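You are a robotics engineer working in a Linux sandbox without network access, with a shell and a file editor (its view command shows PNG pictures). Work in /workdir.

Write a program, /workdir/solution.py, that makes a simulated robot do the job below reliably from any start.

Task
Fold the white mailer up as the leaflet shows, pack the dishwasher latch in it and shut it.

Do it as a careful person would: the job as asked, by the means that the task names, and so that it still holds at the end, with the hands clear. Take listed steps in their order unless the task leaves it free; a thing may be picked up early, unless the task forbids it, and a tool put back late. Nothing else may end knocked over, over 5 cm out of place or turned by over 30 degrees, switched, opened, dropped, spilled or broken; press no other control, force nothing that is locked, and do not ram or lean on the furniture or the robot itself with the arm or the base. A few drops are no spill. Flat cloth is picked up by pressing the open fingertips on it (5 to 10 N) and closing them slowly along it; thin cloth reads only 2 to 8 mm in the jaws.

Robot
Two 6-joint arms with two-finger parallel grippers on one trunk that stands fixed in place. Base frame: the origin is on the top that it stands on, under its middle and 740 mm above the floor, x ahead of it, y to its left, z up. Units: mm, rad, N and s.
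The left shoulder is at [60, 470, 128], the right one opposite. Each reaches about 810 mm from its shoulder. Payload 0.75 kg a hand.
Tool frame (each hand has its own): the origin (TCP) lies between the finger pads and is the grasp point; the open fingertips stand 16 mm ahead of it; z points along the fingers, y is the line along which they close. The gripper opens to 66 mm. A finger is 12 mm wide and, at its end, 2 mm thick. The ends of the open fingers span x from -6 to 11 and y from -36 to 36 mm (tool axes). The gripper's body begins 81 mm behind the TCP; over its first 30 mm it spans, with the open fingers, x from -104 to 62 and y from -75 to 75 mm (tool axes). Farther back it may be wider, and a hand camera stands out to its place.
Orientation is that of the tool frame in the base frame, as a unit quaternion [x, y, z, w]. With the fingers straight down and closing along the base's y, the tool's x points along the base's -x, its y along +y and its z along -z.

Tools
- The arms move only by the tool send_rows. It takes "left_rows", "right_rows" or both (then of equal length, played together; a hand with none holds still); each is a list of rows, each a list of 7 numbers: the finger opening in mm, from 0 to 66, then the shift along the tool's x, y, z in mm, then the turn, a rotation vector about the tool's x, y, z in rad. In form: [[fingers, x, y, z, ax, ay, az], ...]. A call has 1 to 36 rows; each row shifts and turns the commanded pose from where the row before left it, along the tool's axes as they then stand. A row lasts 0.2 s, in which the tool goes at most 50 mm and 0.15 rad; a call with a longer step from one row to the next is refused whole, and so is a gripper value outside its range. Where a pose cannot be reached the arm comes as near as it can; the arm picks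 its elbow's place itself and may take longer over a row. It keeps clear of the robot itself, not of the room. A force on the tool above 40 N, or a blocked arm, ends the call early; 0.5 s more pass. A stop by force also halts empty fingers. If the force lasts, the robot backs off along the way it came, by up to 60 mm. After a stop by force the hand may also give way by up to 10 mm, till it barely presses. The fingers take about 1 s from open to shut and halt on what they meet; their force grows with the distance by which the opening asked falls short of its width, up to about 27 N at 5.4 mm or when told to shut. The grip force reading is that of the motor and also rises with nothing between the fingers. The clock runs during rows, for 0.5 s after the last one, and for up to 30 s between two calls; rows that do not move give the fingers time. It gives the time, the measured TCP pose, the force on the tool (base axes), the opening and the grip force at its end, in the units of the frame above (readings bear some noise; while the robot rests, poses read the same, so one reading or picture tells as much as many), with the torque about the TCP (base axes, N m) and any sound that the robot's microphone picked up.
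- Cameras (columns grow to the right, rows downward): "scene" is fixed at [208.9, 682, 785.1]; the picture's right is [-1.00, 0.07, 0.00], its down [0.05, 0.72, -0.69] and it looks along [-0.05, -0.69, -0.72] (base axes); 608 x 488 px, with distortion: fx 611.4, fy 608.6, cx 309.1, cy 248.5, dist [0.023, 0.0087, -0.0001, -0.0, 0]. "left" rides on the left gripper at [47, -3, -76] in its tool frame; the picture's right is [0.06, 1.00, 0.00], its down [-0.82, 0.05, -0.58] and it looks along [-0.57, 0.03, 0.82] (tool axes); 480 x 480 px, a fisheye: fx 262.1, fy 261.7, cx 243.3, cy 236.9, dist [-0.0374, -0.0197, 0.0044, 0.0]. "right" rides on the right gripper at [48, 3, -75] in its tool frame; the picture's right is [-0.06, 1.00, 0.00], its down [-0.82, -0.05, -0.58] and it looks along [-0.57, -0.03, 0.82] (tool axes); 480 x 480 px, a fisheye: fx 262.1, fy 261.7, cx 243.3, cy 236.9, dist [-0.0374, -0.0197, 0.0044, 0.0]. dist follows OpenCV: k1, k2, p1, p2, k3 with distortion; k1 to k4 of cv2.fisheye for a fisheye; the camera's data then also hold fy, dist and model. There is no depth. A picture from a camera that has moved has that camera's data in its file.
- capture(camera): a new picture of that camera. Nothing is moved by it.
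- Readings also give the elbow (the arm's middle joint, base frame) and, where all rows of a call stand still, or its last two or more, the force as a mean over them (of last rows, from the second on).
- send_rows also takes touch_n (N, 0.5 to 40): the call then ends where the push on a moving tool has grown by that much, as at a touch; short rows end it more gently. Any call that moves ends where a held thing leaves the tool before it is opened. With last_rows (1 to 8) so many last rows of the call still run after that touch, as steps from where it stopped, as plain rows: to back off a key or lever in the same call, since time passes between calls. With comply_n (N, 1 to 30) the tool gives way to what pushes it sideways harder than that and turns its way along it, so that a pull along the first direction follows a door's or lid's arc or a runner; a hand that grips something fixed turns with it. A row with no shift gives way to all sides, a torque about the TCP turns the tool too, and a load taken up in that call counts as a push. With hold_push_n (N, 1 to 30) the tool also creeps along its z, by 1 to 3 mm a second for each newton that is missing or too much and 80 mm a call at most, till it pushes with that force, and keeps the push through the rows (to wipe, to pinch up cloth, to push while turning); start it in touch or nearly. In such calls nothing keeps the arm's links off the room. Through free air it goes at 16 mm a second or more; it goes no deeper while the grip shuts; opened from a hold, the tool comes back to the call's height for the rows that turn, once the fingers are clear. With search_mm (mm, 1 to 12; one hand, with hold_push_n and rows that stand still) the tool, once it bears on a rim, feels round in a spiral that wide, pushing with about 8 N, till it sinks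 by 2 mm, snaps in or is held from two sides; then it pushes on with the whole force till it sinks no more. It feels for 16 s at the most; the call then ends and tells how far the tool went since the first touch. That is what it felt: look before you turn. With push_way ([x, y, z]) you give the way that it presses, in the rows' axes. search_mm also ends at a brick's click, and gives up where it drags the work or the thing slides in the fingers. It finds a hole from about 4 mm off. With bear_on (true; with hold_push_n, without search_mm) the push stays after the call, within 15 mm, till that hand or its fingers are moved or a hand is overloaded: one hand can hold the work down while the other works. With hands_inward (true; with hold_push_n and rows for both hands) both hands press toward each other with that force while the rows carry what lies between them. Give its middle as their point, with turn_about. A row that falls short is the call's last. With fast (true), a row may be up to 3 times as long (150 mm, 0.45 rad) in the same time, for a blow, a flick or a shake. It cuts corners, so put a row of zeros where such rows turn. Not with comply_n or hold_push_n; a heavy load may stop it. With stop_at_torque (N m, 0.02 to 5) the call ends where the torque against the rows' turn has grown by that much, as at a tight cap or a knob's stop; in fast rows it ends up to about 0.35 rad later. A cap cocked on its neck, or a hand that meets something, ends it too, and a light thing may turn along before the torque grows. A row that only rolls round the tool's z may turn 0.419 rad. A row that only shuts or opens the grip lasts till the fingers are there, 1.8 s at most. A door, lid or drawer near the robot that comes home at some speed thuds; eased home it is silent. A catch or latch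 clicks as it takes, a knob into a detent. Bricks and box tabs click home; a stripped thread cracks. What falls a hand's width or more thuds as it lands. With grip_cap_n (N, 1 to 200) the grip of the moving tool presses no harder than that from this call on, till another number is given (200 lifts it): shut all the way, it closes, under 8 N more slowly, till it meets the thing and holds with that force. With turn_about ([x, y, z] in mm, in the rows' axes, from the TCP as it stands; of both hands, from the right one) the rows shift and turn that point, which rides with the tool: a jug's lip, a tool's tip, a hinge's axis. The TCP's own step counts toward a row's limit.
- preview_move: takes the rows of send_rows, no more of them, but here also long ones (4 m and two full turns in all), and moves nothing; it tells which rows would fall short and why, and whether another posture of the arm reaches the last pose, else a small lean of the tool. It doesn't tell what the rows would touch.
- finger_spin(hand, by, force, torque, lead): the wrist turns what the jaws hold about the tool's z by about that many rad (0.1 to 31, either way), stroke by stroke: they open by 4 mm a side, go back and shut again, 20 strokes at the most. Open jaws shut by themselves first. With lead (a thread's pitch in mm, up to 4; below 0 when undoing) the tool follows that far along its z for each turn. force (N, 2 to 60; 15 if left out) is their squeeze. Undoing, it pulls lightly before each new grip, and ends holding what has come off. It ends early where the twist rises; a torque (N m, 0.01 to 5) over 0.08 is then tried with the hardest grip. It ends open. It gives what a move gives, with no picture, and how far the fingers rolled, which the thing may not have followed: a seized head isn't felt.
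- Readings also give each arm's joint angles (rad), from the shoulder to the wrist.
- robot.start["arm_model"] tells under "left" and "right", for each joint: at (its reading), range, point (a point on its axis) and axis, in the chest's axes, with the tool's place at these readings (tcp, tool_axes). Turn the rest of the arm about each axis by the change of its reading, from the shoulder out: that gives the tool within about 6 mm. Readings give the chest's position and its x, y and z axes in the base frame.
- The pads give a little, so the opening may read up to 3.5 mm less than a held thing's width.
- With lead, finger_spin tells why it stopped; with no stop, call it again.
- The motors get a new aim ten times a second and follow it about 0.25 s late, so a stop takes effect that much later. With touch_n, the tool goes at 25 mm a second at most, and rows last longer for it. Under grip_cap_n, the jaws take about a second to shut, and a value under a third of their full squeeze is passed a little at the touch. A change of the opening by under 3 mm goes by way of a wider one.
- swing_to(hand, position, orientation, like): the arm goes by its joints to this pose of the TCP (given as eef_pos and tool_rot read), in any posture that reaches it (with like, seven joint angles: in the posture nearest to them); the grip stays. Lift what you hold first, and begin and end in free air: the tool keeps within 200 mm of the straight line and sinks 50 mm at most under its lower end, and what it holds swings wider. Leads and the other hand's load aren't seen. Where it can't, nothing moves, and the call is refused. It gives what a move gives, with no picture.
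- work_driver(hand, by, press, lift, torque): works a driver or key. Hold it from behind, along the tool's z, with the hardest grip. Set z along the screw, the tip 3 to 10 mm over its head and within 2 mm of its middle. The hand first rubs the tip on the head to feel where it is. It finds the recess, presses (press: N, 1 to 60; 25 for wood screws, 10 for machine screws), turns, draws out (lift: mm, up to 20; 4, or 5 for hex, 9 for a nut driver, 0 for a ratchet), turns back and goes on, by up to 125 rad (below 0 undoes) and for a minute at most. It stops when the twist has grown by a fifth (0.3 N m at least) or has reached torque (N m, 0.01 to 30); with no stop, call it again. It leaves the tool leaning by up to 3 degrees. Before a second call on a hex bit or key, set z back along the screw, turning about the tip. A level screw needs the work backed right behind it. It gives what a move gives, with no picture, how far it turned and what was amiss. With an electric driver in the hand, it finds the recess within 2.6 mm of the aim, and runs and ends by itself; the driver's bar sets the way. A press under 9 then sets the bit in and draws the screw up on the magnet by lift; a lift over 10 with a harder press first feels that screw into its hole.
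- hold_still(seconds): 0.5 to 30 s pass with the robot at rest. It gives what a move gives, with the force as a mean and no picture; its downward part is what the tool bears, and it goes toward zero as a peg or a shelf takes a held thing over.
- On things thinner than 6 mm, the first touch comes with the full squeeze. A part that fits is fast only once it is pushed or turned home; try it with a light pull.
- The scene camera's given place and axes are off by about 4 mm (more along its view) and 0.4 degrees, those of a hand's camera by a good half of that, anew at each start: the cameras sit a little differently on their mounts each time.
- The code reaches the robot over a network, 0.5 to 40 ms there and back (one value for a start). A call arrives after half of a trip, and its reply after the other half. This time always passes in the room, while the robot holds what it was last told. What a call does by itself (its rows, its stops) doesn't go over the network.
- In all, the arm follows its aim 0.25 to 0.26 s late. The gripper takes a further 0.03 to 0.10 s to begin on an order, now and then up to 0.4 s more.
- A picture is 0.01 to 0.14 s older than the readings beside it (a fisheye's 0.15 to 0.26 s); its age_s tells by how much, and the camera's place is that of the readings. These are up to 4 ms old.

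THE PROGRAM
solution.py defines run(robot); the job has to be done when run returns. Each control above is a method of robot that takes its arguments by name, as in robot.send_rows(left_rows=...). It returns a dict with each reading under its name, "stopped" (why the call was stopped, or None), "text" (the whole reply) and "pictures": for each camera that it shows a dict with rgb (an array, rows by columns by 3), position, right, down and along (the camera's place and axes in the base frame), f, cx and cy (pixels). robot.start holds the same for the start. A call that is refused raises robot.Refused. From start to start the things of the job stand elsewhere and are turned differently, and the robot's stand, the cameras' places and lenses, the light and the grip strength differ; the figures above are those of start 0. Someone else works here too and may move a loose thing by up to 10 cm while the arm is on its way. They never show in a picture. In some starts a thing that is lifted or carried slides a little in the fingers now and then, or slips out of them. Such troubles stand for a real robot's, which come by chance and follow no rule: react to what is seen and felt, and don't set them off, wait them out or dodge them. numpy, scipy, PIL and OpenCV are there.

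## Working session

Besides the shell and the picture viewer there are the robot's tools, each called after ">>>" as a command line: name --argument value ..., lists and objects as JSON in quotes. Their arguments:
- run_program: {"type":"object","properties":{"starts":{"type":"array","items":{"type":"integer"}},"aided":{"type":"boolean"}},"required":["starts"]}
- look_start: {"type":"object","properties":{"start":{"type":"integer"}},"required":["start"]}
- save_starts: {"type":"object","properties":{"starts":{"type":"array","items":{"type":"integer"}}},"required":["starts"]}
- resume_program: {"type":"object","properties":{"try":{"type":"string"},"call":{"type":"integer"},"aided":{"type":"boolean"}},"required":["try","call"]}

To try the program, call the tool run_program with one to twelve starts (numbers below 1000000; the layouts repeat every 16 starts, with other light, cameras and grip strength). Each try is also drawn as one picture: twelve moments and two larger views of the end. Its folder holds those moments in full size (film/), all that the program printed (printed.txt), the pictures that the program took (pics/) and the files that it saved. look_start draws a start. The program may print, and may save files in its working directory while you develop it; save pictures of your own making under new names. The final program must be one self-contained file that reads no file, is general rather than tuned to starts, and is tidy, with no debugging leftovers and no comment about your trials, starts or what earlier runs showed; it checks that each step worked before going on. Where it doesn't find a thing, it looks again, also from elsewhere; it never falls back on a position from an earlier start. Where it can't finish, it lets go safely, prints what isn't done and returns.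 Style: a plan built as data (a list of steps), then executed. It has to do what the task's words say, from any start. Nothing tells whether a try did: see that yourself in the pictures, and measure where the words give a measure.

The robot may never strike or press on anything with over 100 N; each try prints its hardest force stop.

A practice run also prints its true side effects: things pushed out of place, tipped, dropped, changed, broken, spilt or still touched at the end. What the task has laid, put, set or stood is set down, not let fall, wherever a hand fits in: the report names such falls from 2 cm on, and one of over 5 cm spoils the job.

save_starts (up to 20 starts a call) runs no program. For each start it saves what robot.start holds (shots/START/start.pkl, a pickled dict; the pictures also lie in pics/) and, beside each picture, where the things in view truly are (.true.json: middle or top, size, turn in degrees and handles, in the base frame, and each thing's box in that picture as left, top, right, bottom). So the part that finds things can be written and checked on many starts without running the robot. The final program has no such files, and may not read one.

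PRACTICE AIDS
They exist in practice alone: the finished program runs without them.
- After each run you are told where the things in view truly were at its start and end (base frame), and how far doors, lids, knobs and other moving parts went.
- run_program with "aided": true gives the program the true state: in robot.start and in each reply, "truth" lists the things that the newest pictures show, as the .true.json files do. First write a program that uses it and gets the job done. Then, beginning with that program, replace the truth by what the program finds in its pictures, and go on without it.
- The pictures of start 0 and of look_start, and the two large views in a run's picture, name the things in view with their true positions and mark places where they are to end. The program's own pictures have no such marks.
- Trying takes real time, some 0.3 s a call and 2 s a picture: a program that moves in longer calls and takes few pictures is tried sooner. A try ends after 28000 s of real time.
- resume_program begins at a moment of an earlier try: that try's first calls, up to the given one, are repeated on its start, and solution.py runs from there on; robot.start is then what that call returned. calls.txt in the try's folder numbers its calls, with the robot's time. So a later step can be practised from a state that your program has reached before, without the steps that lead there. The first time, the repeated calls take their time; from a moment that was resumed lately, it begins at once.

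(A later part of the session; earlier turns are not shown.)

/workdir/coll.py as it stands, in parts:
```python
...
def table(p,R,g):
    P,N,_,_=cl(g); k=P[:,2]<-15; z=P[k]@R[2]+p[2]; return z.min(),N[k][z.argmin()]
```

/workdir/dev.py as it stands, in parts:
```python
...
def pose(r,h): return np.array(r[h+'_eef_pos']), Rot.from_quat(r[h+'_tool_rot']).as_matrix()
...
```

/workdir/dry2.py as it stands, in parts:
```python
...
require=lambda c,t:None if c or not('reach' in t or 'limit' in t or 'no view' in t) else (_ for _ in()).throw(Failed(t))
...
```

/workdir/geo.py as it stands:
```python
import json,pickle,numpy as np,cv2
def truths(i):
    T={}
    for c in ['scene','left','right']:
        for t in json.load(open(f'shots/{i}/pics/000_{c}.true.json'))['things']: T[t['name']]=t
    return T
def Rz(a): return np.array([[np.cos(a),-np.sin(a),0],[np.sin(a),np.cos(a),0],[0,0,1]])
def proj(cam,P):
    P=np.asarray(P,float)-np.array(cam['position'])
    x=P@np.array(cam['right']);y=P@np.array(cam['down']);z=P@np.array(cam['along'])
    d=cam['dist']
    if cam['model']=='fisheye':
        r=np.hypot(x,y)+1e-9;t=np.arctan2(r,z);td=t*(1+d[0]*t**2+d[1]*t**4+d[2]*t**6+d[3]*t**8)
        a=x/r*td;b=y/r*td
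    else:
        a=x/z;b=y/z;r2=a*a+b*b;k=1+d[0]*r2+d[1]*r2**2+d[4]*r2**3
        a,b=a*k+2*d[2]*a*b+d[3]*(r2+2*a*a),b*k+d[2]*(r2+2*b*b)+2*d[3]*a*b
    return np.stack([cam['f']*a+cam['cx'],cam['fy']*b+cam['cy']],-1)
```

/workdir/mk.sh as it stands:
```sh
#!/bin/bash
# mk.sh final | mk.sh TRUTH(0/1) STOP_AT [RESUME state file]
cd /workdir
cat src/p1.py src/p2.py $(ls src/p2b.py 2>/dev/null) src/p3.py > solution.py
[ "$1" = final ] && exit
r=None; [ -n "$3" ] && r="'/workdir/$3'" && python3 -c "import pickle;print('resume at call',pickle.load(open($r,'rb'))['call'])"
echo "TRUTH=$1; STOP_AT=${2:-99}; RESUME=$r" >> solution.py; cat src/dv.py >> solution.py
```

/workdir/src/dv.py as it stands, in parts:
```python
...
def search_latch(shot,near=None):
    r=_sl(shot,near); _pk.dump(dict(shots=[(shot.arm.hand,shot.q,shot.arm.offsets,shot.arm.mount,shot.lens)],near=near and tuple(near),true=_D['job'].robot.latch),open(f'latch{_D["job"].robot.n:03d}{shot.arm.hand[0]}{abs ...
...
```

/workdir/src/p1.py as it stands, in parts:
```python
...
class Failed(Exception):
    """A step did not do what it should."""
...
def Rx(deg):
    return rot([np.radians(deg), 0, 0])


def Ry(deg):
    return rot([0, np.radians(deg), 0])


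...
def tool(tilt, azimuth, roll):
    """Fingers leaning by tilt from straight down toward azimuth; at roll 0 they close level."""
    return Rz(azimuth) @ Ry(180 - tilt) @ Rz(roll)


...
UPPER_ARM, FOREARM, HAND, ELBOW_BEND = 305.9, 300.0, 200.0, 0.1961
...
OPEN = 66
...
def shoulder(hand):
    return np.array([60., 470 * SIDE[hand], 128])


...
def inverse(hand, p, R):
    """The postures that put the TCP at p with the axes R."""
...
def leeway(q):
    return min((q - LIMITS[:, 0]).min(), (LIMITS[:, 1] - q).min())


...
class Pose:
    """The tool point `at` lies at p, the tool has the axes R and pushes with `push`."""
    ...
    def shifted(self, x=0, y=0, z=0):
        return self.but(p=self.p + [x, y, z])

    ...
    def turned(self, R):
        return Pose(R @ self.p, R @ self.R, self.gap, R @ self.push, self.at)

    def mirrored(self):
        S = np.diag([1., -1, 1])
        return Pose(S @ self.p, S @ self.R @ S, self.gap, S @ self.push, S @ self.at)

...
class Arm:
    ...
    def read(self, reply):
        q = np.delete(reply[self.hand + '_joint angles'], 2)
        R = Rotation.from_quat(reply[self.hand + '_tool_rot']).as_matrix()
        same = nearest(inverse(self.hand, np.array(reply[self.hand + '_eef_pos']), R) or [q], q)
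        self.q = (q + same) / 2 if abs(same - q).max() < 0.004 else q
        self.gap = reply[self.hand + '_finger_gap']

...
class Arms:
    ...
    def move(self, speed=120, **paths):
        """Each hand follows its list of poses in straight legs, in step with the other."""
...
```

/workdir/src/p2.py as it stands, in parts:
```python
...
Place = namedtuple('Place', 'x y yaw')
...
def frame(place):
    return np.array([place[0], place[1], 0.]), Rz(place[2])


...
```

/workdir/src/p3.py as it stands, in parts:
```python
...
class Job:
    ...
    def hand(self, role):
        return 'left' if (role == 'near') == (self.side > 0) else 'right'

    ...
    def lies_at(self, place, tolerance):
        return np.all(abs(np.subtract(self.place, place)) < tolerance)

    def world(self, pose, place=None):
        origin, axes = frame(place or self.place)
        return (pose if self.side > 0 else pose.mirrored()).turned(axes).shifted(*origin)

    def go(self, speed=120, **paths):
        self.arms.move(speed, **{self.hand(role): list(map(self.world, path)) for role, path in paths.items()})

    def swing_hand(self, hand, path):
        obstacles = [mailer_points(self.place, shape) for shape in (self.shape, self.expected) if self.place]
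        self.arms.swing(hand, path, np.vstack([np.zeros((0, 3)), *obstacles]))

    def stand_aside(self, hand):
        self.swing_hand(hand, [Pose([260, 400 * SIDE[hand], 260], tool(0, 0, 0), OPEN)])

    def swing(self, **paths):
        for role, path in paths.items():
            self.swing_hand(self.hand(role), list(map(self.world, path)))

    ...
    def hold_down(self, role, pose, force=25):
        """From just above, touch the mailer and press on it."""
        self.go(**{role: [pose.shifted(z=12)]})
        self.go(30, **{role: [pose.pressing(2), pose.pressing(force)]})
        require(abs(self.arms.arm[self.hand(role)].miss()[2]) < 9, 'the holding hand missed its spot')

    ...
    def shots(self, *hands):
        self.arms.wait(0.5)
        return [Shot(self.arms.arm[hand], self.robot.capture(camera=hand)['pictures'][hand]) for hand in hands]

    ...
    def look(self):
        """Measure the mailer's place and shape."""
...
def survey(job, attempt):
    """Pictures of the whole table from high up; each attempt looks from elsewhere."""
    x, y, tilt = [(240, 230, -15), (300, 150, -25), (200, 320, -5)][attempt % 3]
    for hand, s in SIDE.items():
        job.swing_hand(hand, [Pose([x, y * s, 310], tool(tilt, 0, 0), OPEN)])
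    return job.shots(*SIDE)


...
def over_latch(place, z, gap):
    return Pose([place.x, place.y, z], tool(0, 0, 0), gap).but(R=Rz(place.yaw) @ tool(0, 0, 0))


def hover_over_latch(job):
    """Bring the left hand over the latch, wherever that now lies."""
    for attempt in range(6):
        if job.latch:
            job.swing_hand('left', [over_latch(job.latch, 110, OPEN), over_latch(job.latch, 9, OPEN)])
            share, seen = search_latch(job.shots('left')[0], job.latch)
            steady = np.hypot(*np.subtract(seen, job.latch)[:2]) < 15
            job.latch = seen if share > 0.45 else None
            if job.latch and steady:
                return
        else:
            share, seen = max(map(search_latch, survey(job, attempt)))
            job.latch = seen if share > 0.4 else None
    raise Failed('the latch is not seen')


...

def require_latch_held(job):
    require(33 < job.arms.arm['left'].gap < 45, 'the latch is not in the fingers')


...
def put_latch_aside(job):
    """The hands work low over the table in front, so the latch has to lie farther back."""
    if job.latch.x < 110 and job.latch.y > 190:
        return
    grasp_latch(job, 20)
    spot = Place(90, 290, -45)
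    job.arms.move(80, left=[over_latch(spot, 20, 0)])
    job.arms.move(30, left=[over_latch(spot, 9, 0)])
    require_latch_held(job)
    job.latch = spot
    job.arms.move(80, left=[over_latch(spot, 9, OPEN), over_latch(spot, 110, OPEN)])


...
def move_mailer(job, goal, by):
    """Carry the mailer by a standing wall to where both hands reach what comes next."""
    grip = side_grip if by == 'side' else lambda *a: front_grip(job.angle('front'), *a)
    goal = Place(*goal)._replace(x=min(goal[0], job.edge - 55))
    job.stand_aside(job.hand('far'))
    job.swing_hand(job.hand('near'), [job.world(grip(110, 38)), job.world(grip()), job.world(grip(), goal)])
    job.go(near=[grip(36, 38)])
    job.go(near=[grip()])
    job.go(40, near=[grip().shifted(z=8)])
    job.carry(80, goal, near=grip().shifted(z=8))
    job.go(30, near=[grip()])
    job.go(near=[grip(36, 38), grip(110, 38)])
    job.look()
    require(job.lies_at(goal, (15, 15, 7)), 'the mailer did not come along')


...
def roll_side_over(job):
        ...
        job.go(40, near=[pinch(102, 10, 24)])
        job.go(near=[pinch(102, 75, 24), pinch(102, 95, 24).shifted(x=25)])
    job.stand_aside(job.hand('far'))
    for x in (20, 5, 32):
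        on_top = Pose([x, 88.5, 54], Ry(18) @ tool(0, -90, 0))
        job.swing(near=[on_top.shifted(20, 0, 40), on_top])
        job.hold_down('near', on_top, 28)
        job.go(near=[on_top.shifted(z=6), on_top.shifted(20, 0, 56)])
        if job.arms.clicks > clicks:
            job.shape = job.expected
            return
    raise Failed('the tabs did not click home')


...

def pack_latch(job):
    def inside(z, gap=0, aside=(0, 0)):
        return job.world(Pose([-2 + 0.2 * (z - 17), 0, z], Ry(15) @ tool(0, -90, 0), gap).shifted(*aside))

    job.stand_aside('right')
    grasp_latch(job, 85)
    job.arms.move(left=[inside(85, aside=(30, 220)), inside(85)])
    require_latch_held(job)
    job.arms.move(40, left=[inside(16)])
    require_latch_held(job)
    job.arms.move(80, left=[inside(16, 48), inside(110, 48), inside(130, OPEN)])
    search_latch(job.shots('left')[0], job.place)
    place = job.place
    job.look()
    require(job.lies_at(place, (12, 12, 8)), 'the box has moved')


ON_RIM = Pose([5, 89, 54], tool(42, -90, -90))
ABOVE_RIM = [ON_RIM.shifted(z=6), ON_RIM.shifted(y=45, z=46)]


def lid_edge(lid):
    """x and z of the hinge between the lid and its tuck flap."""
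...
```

```bash
cd /workdir; cat src/dv.py; cat dry2.py; cat l.sh; nproc
```

```text
# ======== DEV wrapper
import pickle as _pk, time as _tm, os as _os
_LOG=open('log.txt','a')
def log(*a): print(*a,file=_LOG,flush=True)
_NAMES={'front wall':'front','back wall':'back','lid':'lid','tuck flap':'tuck'}
for _s,_k in(('left','-'),('right','+')):
    for _a,_b in(('front ear','front ear'),('back ear','back ear'),('outer wall','outer'),('wall top','top'),('inner wall','inner'),('lid wing','wing')): _NAMES[f'{_s} {_a}']=_b+_k
_AB=lambda k:''.join(w[0] for w in k.rstrip('+-').split()).upper()+k[len(k.rstrip('+-')):] if k not in('tuck',) else 'Tk'
def _sh(s): return ' '.join(f'{_AB(k)}{v:.0f}' for k,v in s.items() if abs(v)>=2.5)
def _I(v,d=0): return '('+' '.join(f'{x:.{d}f}' for x in v)+')'
class _Robot:
    def __init__(s,robot,base): s.robot=robot; s.n=base; s.start=robot.start; s.Refused=robot.Refused; s.place=None; s.shape={}; s.latch=None; s.tilt=0; s.fresh=set(); s.see(robot.start)
    def see(s,r):
        for t in r.get('truth') or []:
            n=t['name']
            if n=='white mailer': s.place=np.array([*t['centre'][:2],(t['yaw']+90)%360-180]); s.tilt=t.get('tilt',0)
            elif n=='dishwasher latch': s.latch=[*t['centre'],t['yaw']]
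            elif n[13:] in _NAMES and 'now' in t: s.shape[_NAMES[n[13:]]]=t['now']
    def __getattr__(s,k):
        def f(**kw):
            s.n+=1
            try: r=getattr(s.robot,k)(**kw)
            except s.Refused as e: log('   refused',s.n,k,str(e)[:150]); raise
            s.see(r)
            if r.get('stopped'): log('   STOP',s.n,r['stopped'][:120])
            open('texts.txt','a').write(f'## {s.n} {k}\n'+r.get('text','').split('truth')[0][:1500]+'\n')
            if 'out of reach' in r.get('text',''): log('   SHORT',s.n,re.search('.*out of reach.*',r['text'])[0][:150])
            if r.get('heard'): log('   heard',s.n,r['heard'])
            return r
        return f
_D=dict(looks=[],off=np.zeros(3),n=0)
def _state(job): return (_I(job.robot.place)+(f' t{job.robot.tilt}' if job.robot.tilt else '')+' '+_sh(job.robot.shape)) if job.robot.place is not None else ''
_go=Job.go
def _go2(job,speed=120,**paths):
    _go(job,speed,**paths)
    M=Rz(job.place.yaw); log('     go',job.robot.n,*[r[0]+_I(M.T@job.arms.arm[job.hand(r)].miss()*[1,job.side,1])+f'g{job.gap(r):.1f}' for r in paths],_state(job))
Job.go=_go2
_track=track
def track(shots,edge,place,*guesses):
    job=_D['job']; R=job.robot; t0=_tm.time()
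    rec=dict(call=R.n,title=_D['title'],place=tuple(place),guesses=guesses,true=(R.place,dict(R.shape)),edge=job.edge,shots=[(s.arm.hand,s.q,s.arm.offsets,s.arm.mount,s.lens) for s in shots])
    _pk.dump(rec,open(f'look{R.n:03d}.pkl','wb'))
    found=_track(shots,edge,place,*guesses); q=track.quality
    if R.place is None: log('   saw',R.n,'q%.2f'%q,found and _I(found[0])+' '+_sh(found[1])); return found
    err=np.subtract(found[0],R.place) if found else np.full(3,99); bad={k:(v,R.shape[k]) for k,v in (found[1] if found else {}).items() if k in R.shape and abs(v-R.shape[k])>7}
    log('   saw',R.n,'q%.2f'%q,'err',_I(err,1),*[f'{_AB(k)}{a:.0f}/{b:.0f}' for k,(a,b) in bad.items()],'| true',_state(job))
    if TRUTH and (abs(err-_D['off']).max()>6 or any(abs(a-b)>25 for a,b in bad.values())):
        log('   OVERRIDE'); return Place(*(R.place+_D['off'])),{**guesses[0],**R.shape}
    return found
_cs=calibration_series
def calibration_series(job,views):
    n=len(sum(job.series,[]))
    try: _cs(job,views)
    finally:
        _,m=calibrate(job.arms.arm,job.series,job.places)
        log('   calib',len(m),'views, misfit max %.1f'%m.max(),_I(job.place,1),*[_I(np.degrees(a.offsets),1) for a in job.arms.arm.values()])
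        if job.robot.place is not None: _D['off']=np.subtract(job.place,job.robot.place); log('   err',_I(_D['off'],1))
_sl=search_latch
def search_latch(shot,near=None):
    r=_sl(shot,near); _pk.dump(dict(shots=[(shot.arm.hand,shot.q,shot.arm.offsets,shot.arm.mount,shot.lens)],near=near and tuple(near),true=_D['job'].robot.latch),open(f'latch{_D["job"].robot.n:03d}{shot.arm.hand[0]}{abs(shot.q[0]):.2f}.pkl','wb')); log('   latch',_D['job'].robot.n,'%.2f'%r[0],_I(r[1]),'true',_D['job'].robot.latch); return r
_perform=perform
def perform(job,step):
    i=[s is step for s in PLAN].index(True); _D['title']=step.title
    if i==STOP_AT: raise SystemExit
    log(f'-- {i} {step.title}, after call {job.robot.n}',f'edge {job.edge}' if i==1 else '')
    _pk.dump(dict(call=job.robot.n,place=job.place and tuple(job.place),shape=job.shape,latch=job.latch and tuple(job.latch),edge=job.edge,off=_D['off'],places=[tuple(p) for p in job.places],
        series=[[(g.shot.arm.hand,g.shot.q,g.shot.given,g.camera,g.weight) for g in s] for s in job.series],cal={h:(a.offsets,a.mount) for h,a in job.arms.arm.items()}),open(f'state{i:02d}.pkl','wb')) if not _os.path.exists(f'state{i:02d}.pkl') else None
    try: _perform(job,step)
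    except Failed as e: log('   FAILED',job.robot.n,e,_state(job)); raise
_rec=recover
def recover(job,*a):
    try: _rec(job,*a)
    except Failed as e: log('   RECOVER FAILED',job.robot.n,e); raise
_init=Job.__init__
def _init2(job,robot):
    _init(job,robot); _D['job']=job
    if RESUME:
        S=_pk.load(open(RESUME,'rb')); job.robot.n=S['call']
        job.place=S['place'] and Place(*S['place']); job.shape=S['shape']; job.latch=S['latch'] and Place(*S['latch']); job.edge=S['edge']; _D['off']=S['off']; job.places=[Place(*p) for p in S['places']]
        for h,a in job.arms.arm.items(): a.offsets,a.mount=S['cal'][h]
        def mk(h,q,given,cam,w): s=Shot.__new__(Shot); s.arm,s.q,s.given=job.arms.arm[h],q,given; return Sighting(s,cam,w)
        job.series=[[mk(*g) for g in s] for s in S['series']]
        job.expected=job.shape; job.arms.settle()
Job.__init__=_init2
_run=run
def run(robot):
    global perform
    first=int(RESUME[-6:-4]) if RESUME else 0; inner=perform
    perform=lambda job,step: inner(job,step) if [s is step for s in PLAN].index(True)>=first else None
    try: _run(_Robot(robot,0))
    except SystemExit: pass
    log('-- end after call',_D['job'].robot.n,_state(_D['job']))
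"""dry2.py START [edge]: the plan against a kinematic fake robot"""
import sys,pickle,os,numpy as np,coll,model
from geo import truths
exec(''.join(open(f'/workdir/src/{f}.py').read() for f in('p1','p2','p3')))
JOINT_GIVE=JOINT_GIVE*0
def _grid(p):
    a,b=p.min(0),p.max(0); g=np.stack(np.meshgrid(*[np.linspace(a[i]+.01,b[i]-.01,int((b[i]-a[i])/6)+2) for i in(0,1)]),-1).reshape(-1,2); g=g[model.inside(p,g)]; return np.c_[g,np.full(len(g),1.5)]
GRID={n:_grid(p.outline) for n,p in PANELS.items()}
LOW=[]
class Fake:
    class Refused(Exception): pass
    def __init__(s,i):
        s.start=pickle.load(open(f'/workdir/shots/{i}/start.pkl','rb')); s.r=dict(s.start,text='',heard='click'); s.n=0; s.tag=''
        s.q={h:np.delete(s.r[h+'_joint angles'],2) for h in SIDE}; s.cmd={h:forward(h,s.q[h]) for h in SIDE}; s.shape=None
    def set(s,h,near=None):
        sol=inverse(h,*s.cmd[h])
        if not sol: print(s.tag,'cmd out of reach',h,s.cmd[h][0]); return
        q=nearest(sol,s.q[h] if near is None else near); q=q+slack(h,q)[0]; s.q[h]=q; p,R=forward(h,q)
        s.r[h+'_eef_pos']=p.tolist(); s.r[h+'_tool_rot']=Rotation.from_matrix(R).as_quat().tolist(); s.r[h+'_joint angles']=np.insert(q,2,0).tolist()
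    def check(s,out,hands,card):
        def note(k,v,lim):
            if v[0]<lim: out[k]=min(out.get(k,(99,)),v)
        a={h:(*forward(h,s.q[h]),s.r[h+'_finger_gap']) for h in SIDE}; note('hands',coll.hands(*a['left'],*a['right']),10)
        for h in hands:
            p,R,g=a[h]; _,_,names,B=coll.cl(g); note(h[0]+' table',coll.table(p,R,g),5)
            pole=np.array([[-.27*z,0,z] for z in range(0,500,15)]); d=coll.sdf((pole-p)@R,B).min()-np.where(1,30,47); note(h[0]+' pole',(d,''),15)
            if not card:
                note(h[0]+' sing',(abs(np.degrees(s.q[h][4])),''),10); note(h[0]+' limit',(np.degrees(leeway(s.q[h])),str(np.minimum(s.q[h]-LIMITS[:,0],LIMITS[:,1]-s.q[h]).argmin())),6)
                P=coll.cl(g)[0]@R.T+p; LOW.extend((s.tag,*x) for x in P[P[:,2]<28][::7]); continue
            F=panel_frames(job.place,s.shape or job.shape)
            for n,P in GRID.items():
                Q=(P@F[n][1].T+F[n][0]-p)@R; Q=Q[np.linalg.norm(Q-[0,0,-60],axis=1)<200]
                if len(Q): d=coll.sdf(Q,B).min(0)-1.5; note(h[0]+' '+n,(d.min(),names[d.argmin()]),15)
    def tell(s,kind,out):
        if out: print(f'  {s.tag} {kind} {s.n}:','; '.join(f'{k} {v[1]} {v[0]:.0f}' for k,v in out.items()))
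    def send_rows(s,**kw):
        s.n+=1; out={}; hands=[h for h in SIDE if h+'_rows' in kw]
        for i in range(len(kw[hands[0]+'_rows'])):
            for h in hands:
                r=kw[h+'_rows'][i]; assert np.linalg.norm(r[1:4])<=50 and np.linalg.norm(r[4:])<=.15,r
                p,R=s.cmd[h]; s.cmd[h]=(p+R@r[1:4],R@rot(r[4:])); s.set(h); s.r[h+'_finger_gap']=r[0]
            if i%2: s.check(out,hands,False); 'pack' in s.tag and s.check(out,hands,True)
        s.tell('rows',out); return dict(s.r)
    def swing_to(s,hand,position,orientation,like):
        s.n+=1; q0=s.q[hand]; s.cmd[hand]=(np.array(position),Rotation.from_quat(orientation).as_matrix()); s.set(hand,np.delete(like,2)); q1=s.q[hand]; out={}
        a,b=forward(hand,q0)[0],forward(hand,q1)[0]
        for f in np.linspace(0,1,14)[1:]:
            s.q[hand]=q0+f*(q1-q0); s.check(out,[hand],True); p=forward(hand,s.q[hand])[0]
            if min(a[2],b[2])-p[2]>45: out['sinks']=(min(a[2],b[2])-p[2],'')
            t=np.clip((p-a)@(b-a)/((b-a)@(b-a)+1e-9),0,1)
            if np.linalg.norm(a+t*(b-a)-p)>180: out['wide']=(np.linalg.norm(a+t*(b-a)-p),'')
        s.tell(f'SWING {hand[0]}',out); return dict(s.r)
    def hold_still(s,seconds): s.n+=1; return dict(s.r)
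i=int(sys.argv[1]); f=Fake(i); T=truths(i); job=Job(f); m,l=T['white mailer'],T['dishwasher latch']
job.place=Place(*m['centre'][:2],(m['yaw']+90)%360-180); job.latch=Place(*l['centre'][:2],(l['yaw']+135)%180-135); job.edge=float(sys.argv[2]); job.places=[job.place]; job.series=[[]]
require=lambda c,t:None if c or not('reach' in t or 'limit' in t or 'no view' in t) else (_ for _ in()).throw(Failed(t))
Job.shots=lambda job,*h:[None]; search_latch=lambda s,near=None:(1,job.latch); track=lambda shots,edge,place,e,b:(place,e)
N=[0]
def add_sightings(job,shots): N[0]+=1; return np.zeros(1)
def _fm(job): survey(job,0); calibration_series(job,CALIBRATION_VIEWS)
PLAN[0]=PLAN[0]._replace(action=_fm)
_look=Job.look
def _lk(job):
    f.shape=job.expected; _look(job); f.shape=None
Job.look=_lk
last=int(sys.argv[3]) if len(sys.argv)>3 else 99
for k,step in enumerate(PLAN[:last]):
    f.tag=f'{k} {step.action.__name__}'; N[0]=0
    try: perform(job,step)
    except Failed as e: print('FAIL',f.tag,e)
    if N[0]: print(' ',f.tag,N[0],'views')
print('dry done',f.n,'calls'); pickle.dump(LOW,open('/workdir/tmp/low.pkl','wb'))
#!/bin/bash
# l.sh RUNGLOB [regex to keep]
for d in /workdir/runs/$1; do echo "=== $(basename $d)"; grep -E "${2:-.}" $d/log.txt | cut -c1-${3:-200}; done
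2
```

```bash
cd /workdir; cat > tmp/reach1.py <<'E'
import numpy as np
exec(''.join(open(f'/workdir/src/{f}.py').read() for f in('p1','p2','p3')))
def lw(hand,pose,place,side=1):
    o,a=frame(place); P=(pose if side>0 else pose.mirrored()).turned(a).shifted(*o)
    s=inverse(hand,P.tcp,P.R)
    w=np.linalg.norm(P.tcp-P.R[:,2]*HAND-shoulder(hand))
    return f'{w:.0f}', [f'{np.degrees(leeway(q)):.0f}/{np.degrees(q[4]):.0f}' for q in s]
for place,hand,side in(((215,-110,-25),'left',1),((222,-5,25),'right',-1)):
  for nm,R in(('cur',Ry(18)@tool(0,-90,0)),('lean10',Rx(10)@Ry(18)@tool(0,-90,0)),('lean-10',Rx(-10)@Ry(18)@tool(0,-90,0)),('lean-15',Rx(-15)@Ry(10)@tool(0,-90,0))):
    for x in(20,5,32):
        p=Pose([x,88.5,54],R)
        print(place,nm,np.round(R[:,2],2),x,lw(hand,p,place,side),lw(hand,p.shifted(20,0,56),place,side))
E
python3 tmp/reach1.py; grep -n "seat\|press" stages.py | head -30
```

```text
(215, -110, -25) cur [-0.31 -0.   -0.95] 20 ('617', []) ('646', [])
(215, -110, -25) cur [-0.31 -0.   -0.95] 5 ('605', ['6/114']) ('635', [])
(215, -110, -25) cur [-0.31 -0.   -0.95] 32 ('626', []) ('655', [])
(215, -110, -25) lean10 [-0.31  0.17 -0.94] 20 ('638', []) ('666', [])
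(215, -110, -25) lean10 [-0.31  0.17 -0.94] 5 ('627', []) ('655', [])
(215, -110, -25) lean10 [-0.31  0.17 -0.94] 32 ('647', []) ('675', [])
(215, -110, -25) lean-10 [-0.31 -0.17 -0.94] 20 ('595', ['14/100', '4/-100']) ('625', [])
(215, -110, -25) lean-10 [-0.31 -0.17 -0.94] 5 ('583', ['19/96', '9/-96']) ('614', [])
(215, -110, -25) lean-10 [-0.31 -0.17 -0.94] 32 ('605', ['7/107']) ('635', [])
(215, -110, -25) lean-15 [-0.17 -0.25 -0.95] 20 ('562', ['27/81', '13/-81']) ('593', ['21/96', '9/-96'])
(215, -110, -25) lean-15 [-0.17 -0.25 -0.95] 5 ('550', ['30/79', '13/-79']) ('581', ['26/92', '13/-92'])
(215, -110, -25) lean-15 [-0.17 -0.25 -0.95] 32 ('571', ['24/84', '13/-84']) ('602', ['15/101', '3/-101'])
(222, -5, 25) cur [-0.31 -0.   -0.95] 20 ('523', ['36/89', '4/-89']) ('556', ['24/101', '3/-101'])
(222, -5, 25) cur [-0.31 -0.   -0.95] 5 ('511', ['38/87', '4/-87']) ('544', ['26/99', '4/-99'])
(222, -5, 25) cur [-0.31 -0.   -0.95] 32 ('533', ['34/91', '4/-91']) ('566', ['22/104', '1/-104'])
(222, -5, 25) lean10 [-0.31  0.17 -0.94] 20 ('541', ['28/97']) ('573', ['16/110'])
(222, -5, 25) lean10 [-0.31  0.17 -0.94] 5 ('529', ['31/95']) ('561', ['18/107'])
(222, -5, 25) lean10 [-0.31  0.17 -0.94] 32 ('551', ['27/99']) ('582', ['13/113'])
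(222, -5, 25) lean-10 [-0.31 -0.17 -0.94] 20 ('505', ['39/83', '12/-83']) ('539', ['31/94', '11/-94'])
(222, -5, 25) lean-10 [-0.31 -0.17 -0.94] 5 ('492', ['42/81', '12/-81']) ('526', ['33/92', '12/-92'])
(222, -5, 25) lean-10 [-0.31 -0.17 -0.94] 32 ('515', ['37/85', '12/-85']) ('549', ['29/96', '9/-96'])
(222, -5, 25) lean-15 [-0.17 -0.25 -0.95] 20 ('472', ['46/70', '14/-70']) ('507', ['44/81', '13/-81'])
(222, -5, 25) lean-15 [-0.17 -0.25 -0.95] 5 ('460', ['48/68', '14/-68']) ('495', ['46/79', '13/-79'])
(222, -5, 25) lean-15 [-0.17 -0.25 -0.95] 32 ('482', ['44/72', '14/-72']) ('517', ['43/83', '13/-83'])
75:    if second: g=lambda a=0,r=36,g=0: mirror(seat(r-12,g=g,x=16)); pivot,roll=-95,8
92:def seat(z,N=0,g=0,x=10): return Way([x,90,z],tool(0,-90,-90),g,[0,0,-N])
104:    j.go(40,near=[pinch(10,24,102)]); j.st('open'); j.go(near=[pinch(72,24,102),seat(72),seat(60)]); j.go(20,near=[seat(54,22)]); j.st('seated'); j.card(outerN=90,topN=90,innerN=90,fearN=90,bearN=90)
105:    j.go(near=[seat(60),seat(90)]); j.st('free')
109:    j.s=1; j.park('far'); j.card(('outerN','topN','innerN','fearN')); H=lambda z,g=0: seat(z,g=g,x=16)
128:    j.s=1; j.park('far'); j.card(('outerN','topN','innerN','fearN'),back=89,front=88); H=lambda z,g=0: seat(z,g=g,x=22)
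158:def press(l,t,g=66,N=3,a=36,y=-35,off=1.5):
167:    j.pic('near','far'); j.go(40,far=[press(75,5,50,N=5,a=40)]); j.st('open'); j.go(40,far=[press(80,0,62,N=6,a=40)]); j.st(80); j.go(40,far=[press(90,0,62,N=14,a=40)]); j.st('shut'); j.wait(25)
168:    j.go(40,far=[press(90,0,62,N=0,off=8)]); j.st('rel'); j.go(far=[press(90,0,62,N=0,off=80)],near=[rim(60),rim(100)]); j.st('free'); j.wait(10); j.st('end')
```

```bash
cd /workdir; python3 - <<'E'
import re
p='src/p3.py'; s=open(p).read()
old=s[s.index("    job.stand_aside(job.hand('far'))\n    for x in (20, 5, 32):"):s.index("        if job.arms.clicks > clicks:")]
new='''    job.stand_aside('left')
    right = 'far' if job.side > 0 else 'near'  # the right hand has the shorter way to either wall
    for x in (20, 5, 32):
        on_top = Pose([x, 88.5, 54], Ry(18) @ tool(0, 90 * job.side, 0))
        job.swing(**{right: [on_top.shifted(15, 0, 40), on_top]})
        job.hold_down(right, on_top, 28)
        job.go(**{right: [on_top.shifted(z=6), on_top.shifted(15, 0, 46)]})
'''
s=s.replace(old,new)
old=s[s.index("def pack_latch(job):"):s.index("ON_RIM =")]
new='''def pack_latch(job):
    def inside(z, gap=0, aside=(0, 0)):
        return job.world(Pose([-2 + 0.2 * (z - 17), 0, z], Ry(15) @ tool(0, -90, 0), gap).shifted(*aside))

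    job.stand_aside('right')
    hover_over_latch(job)
    if not latch_in_box(job):
        grasp_latch(job)
        job.arms.move(left=[inside(24, aside=(30, 200))])
        require_latch_held(job)
        job.arms.move(left=[inside(80, aside=(15, 175)), inside(80)])
        require_latch_held(job)
        job.arms.move(40, left=[inside(16)])
        require_latch_held(job)
        job.latch = job.place
        job.arms.move(80, left=[inside(16, 48), inside(90, 48), inside(90, OPEN, (15, 60))])
    place = job.place
    job.look()
    require(job.lies_at(place, (12, 12, 8)), 'the box has moved')


'''
s=s.replace(old,new)
old=s[s.index("def hover_over_latch(job):"):s.index("def require_latch_held")]
new='''def latch_in_box(job):
    origin, axes = frame(job.place)
    x, y, _ = axes.T @ ([job.latch.x, job.latch.y, 0] - origin)
    return abs(x) < 45 and abs(y) < 70


def hover_over_latch(job):
    """Bring the left hand over the latch, wherever that now lies on the table."""
    for attempt in range(6):
        if not job.latch:
            share, seen = max(map(search_latch, survey(job, attempt)))
            job.latch = seen if share > 0.4 else None
        elif latch_in_box(job):
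            return
        else:
            job.swing_hand('left', [over_latch(job.latch, 110, OPEN), over_latch(job.latch, 9, OPEN)])
            share, seen = search_latch(job.shots('left')[0], job.latch)
            steady = np.hypot(*np.subtract(seen, job.latch)[:2]) < 15
            job.latch = seen if share > 0.45 else None
            if job.latch and steady:
                return
    raise Failed('the latch is not seen')


def grasp_latch(job):
    job.arms.move(80, left=[over_latch(job.latch, z, OPEN) for z in (60, 9)])
    job.arms.move(left=[over_latch(job.latch, 9, 0)])
    job.arms.move(60, left=[over_latch(job.latch, 22, 0)])
    require_latch_held(job)


'''
s=s.replace(old,new)
s=s.replace('''    grasp_latch(job, 20)
    spot = Place(90, 290, -45)
    job.arms.move(80, left=[over_latch(spot, 20, 0)])''','''    hover_over_latch(job)
    grasp_latch(job)
    spot = Place(90, 290, -45)
    job.arms.move(80, left=[over_latch(spot, 22, 0)])''')
open(p,'w').write(s)
E
python3 dry2.py 9 366 2>&1 | cut -c1-220 | tail -70
```

```text
  0 _fm 19 views
  3 refine_calibration 10 views
  4 fold_front rows 72: r table finger1_4 -6
  9 crease_side rows 161: r limit 5 4
  9 crease_side rows 162: r limit 5 3
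  18 pack_latch rows 336: l base finger1_0 2; l front finger1_7 3; l lid rail 12
  20 shut_lid SWING r 360: r pole  4
  20 shut_lid rows 363: r pole  14
dry done 372 calls
```

```bash
cd /workdir; python3 dry2.py 12 269 2>&1 | cut -c1-220 | tail -12; ./mk.sh 1 5
```

```text
  0 _fm 18 views
  3 refine_calibration 9 views
  4 fold_front rows 69: r table finger1_4 -5
  9 crease_side rows 158: r limit 5 4
  9 crease_side rows 159: r limit 5 3
  18 pack_latch rows 333: l base finger1_0 2; l front finger1_7 3; l lid rail 12
  20 shut_lid SWING r 357: r pole  4
  20 shut_lid rows 360: r pole  14
dry done 369 calls
```

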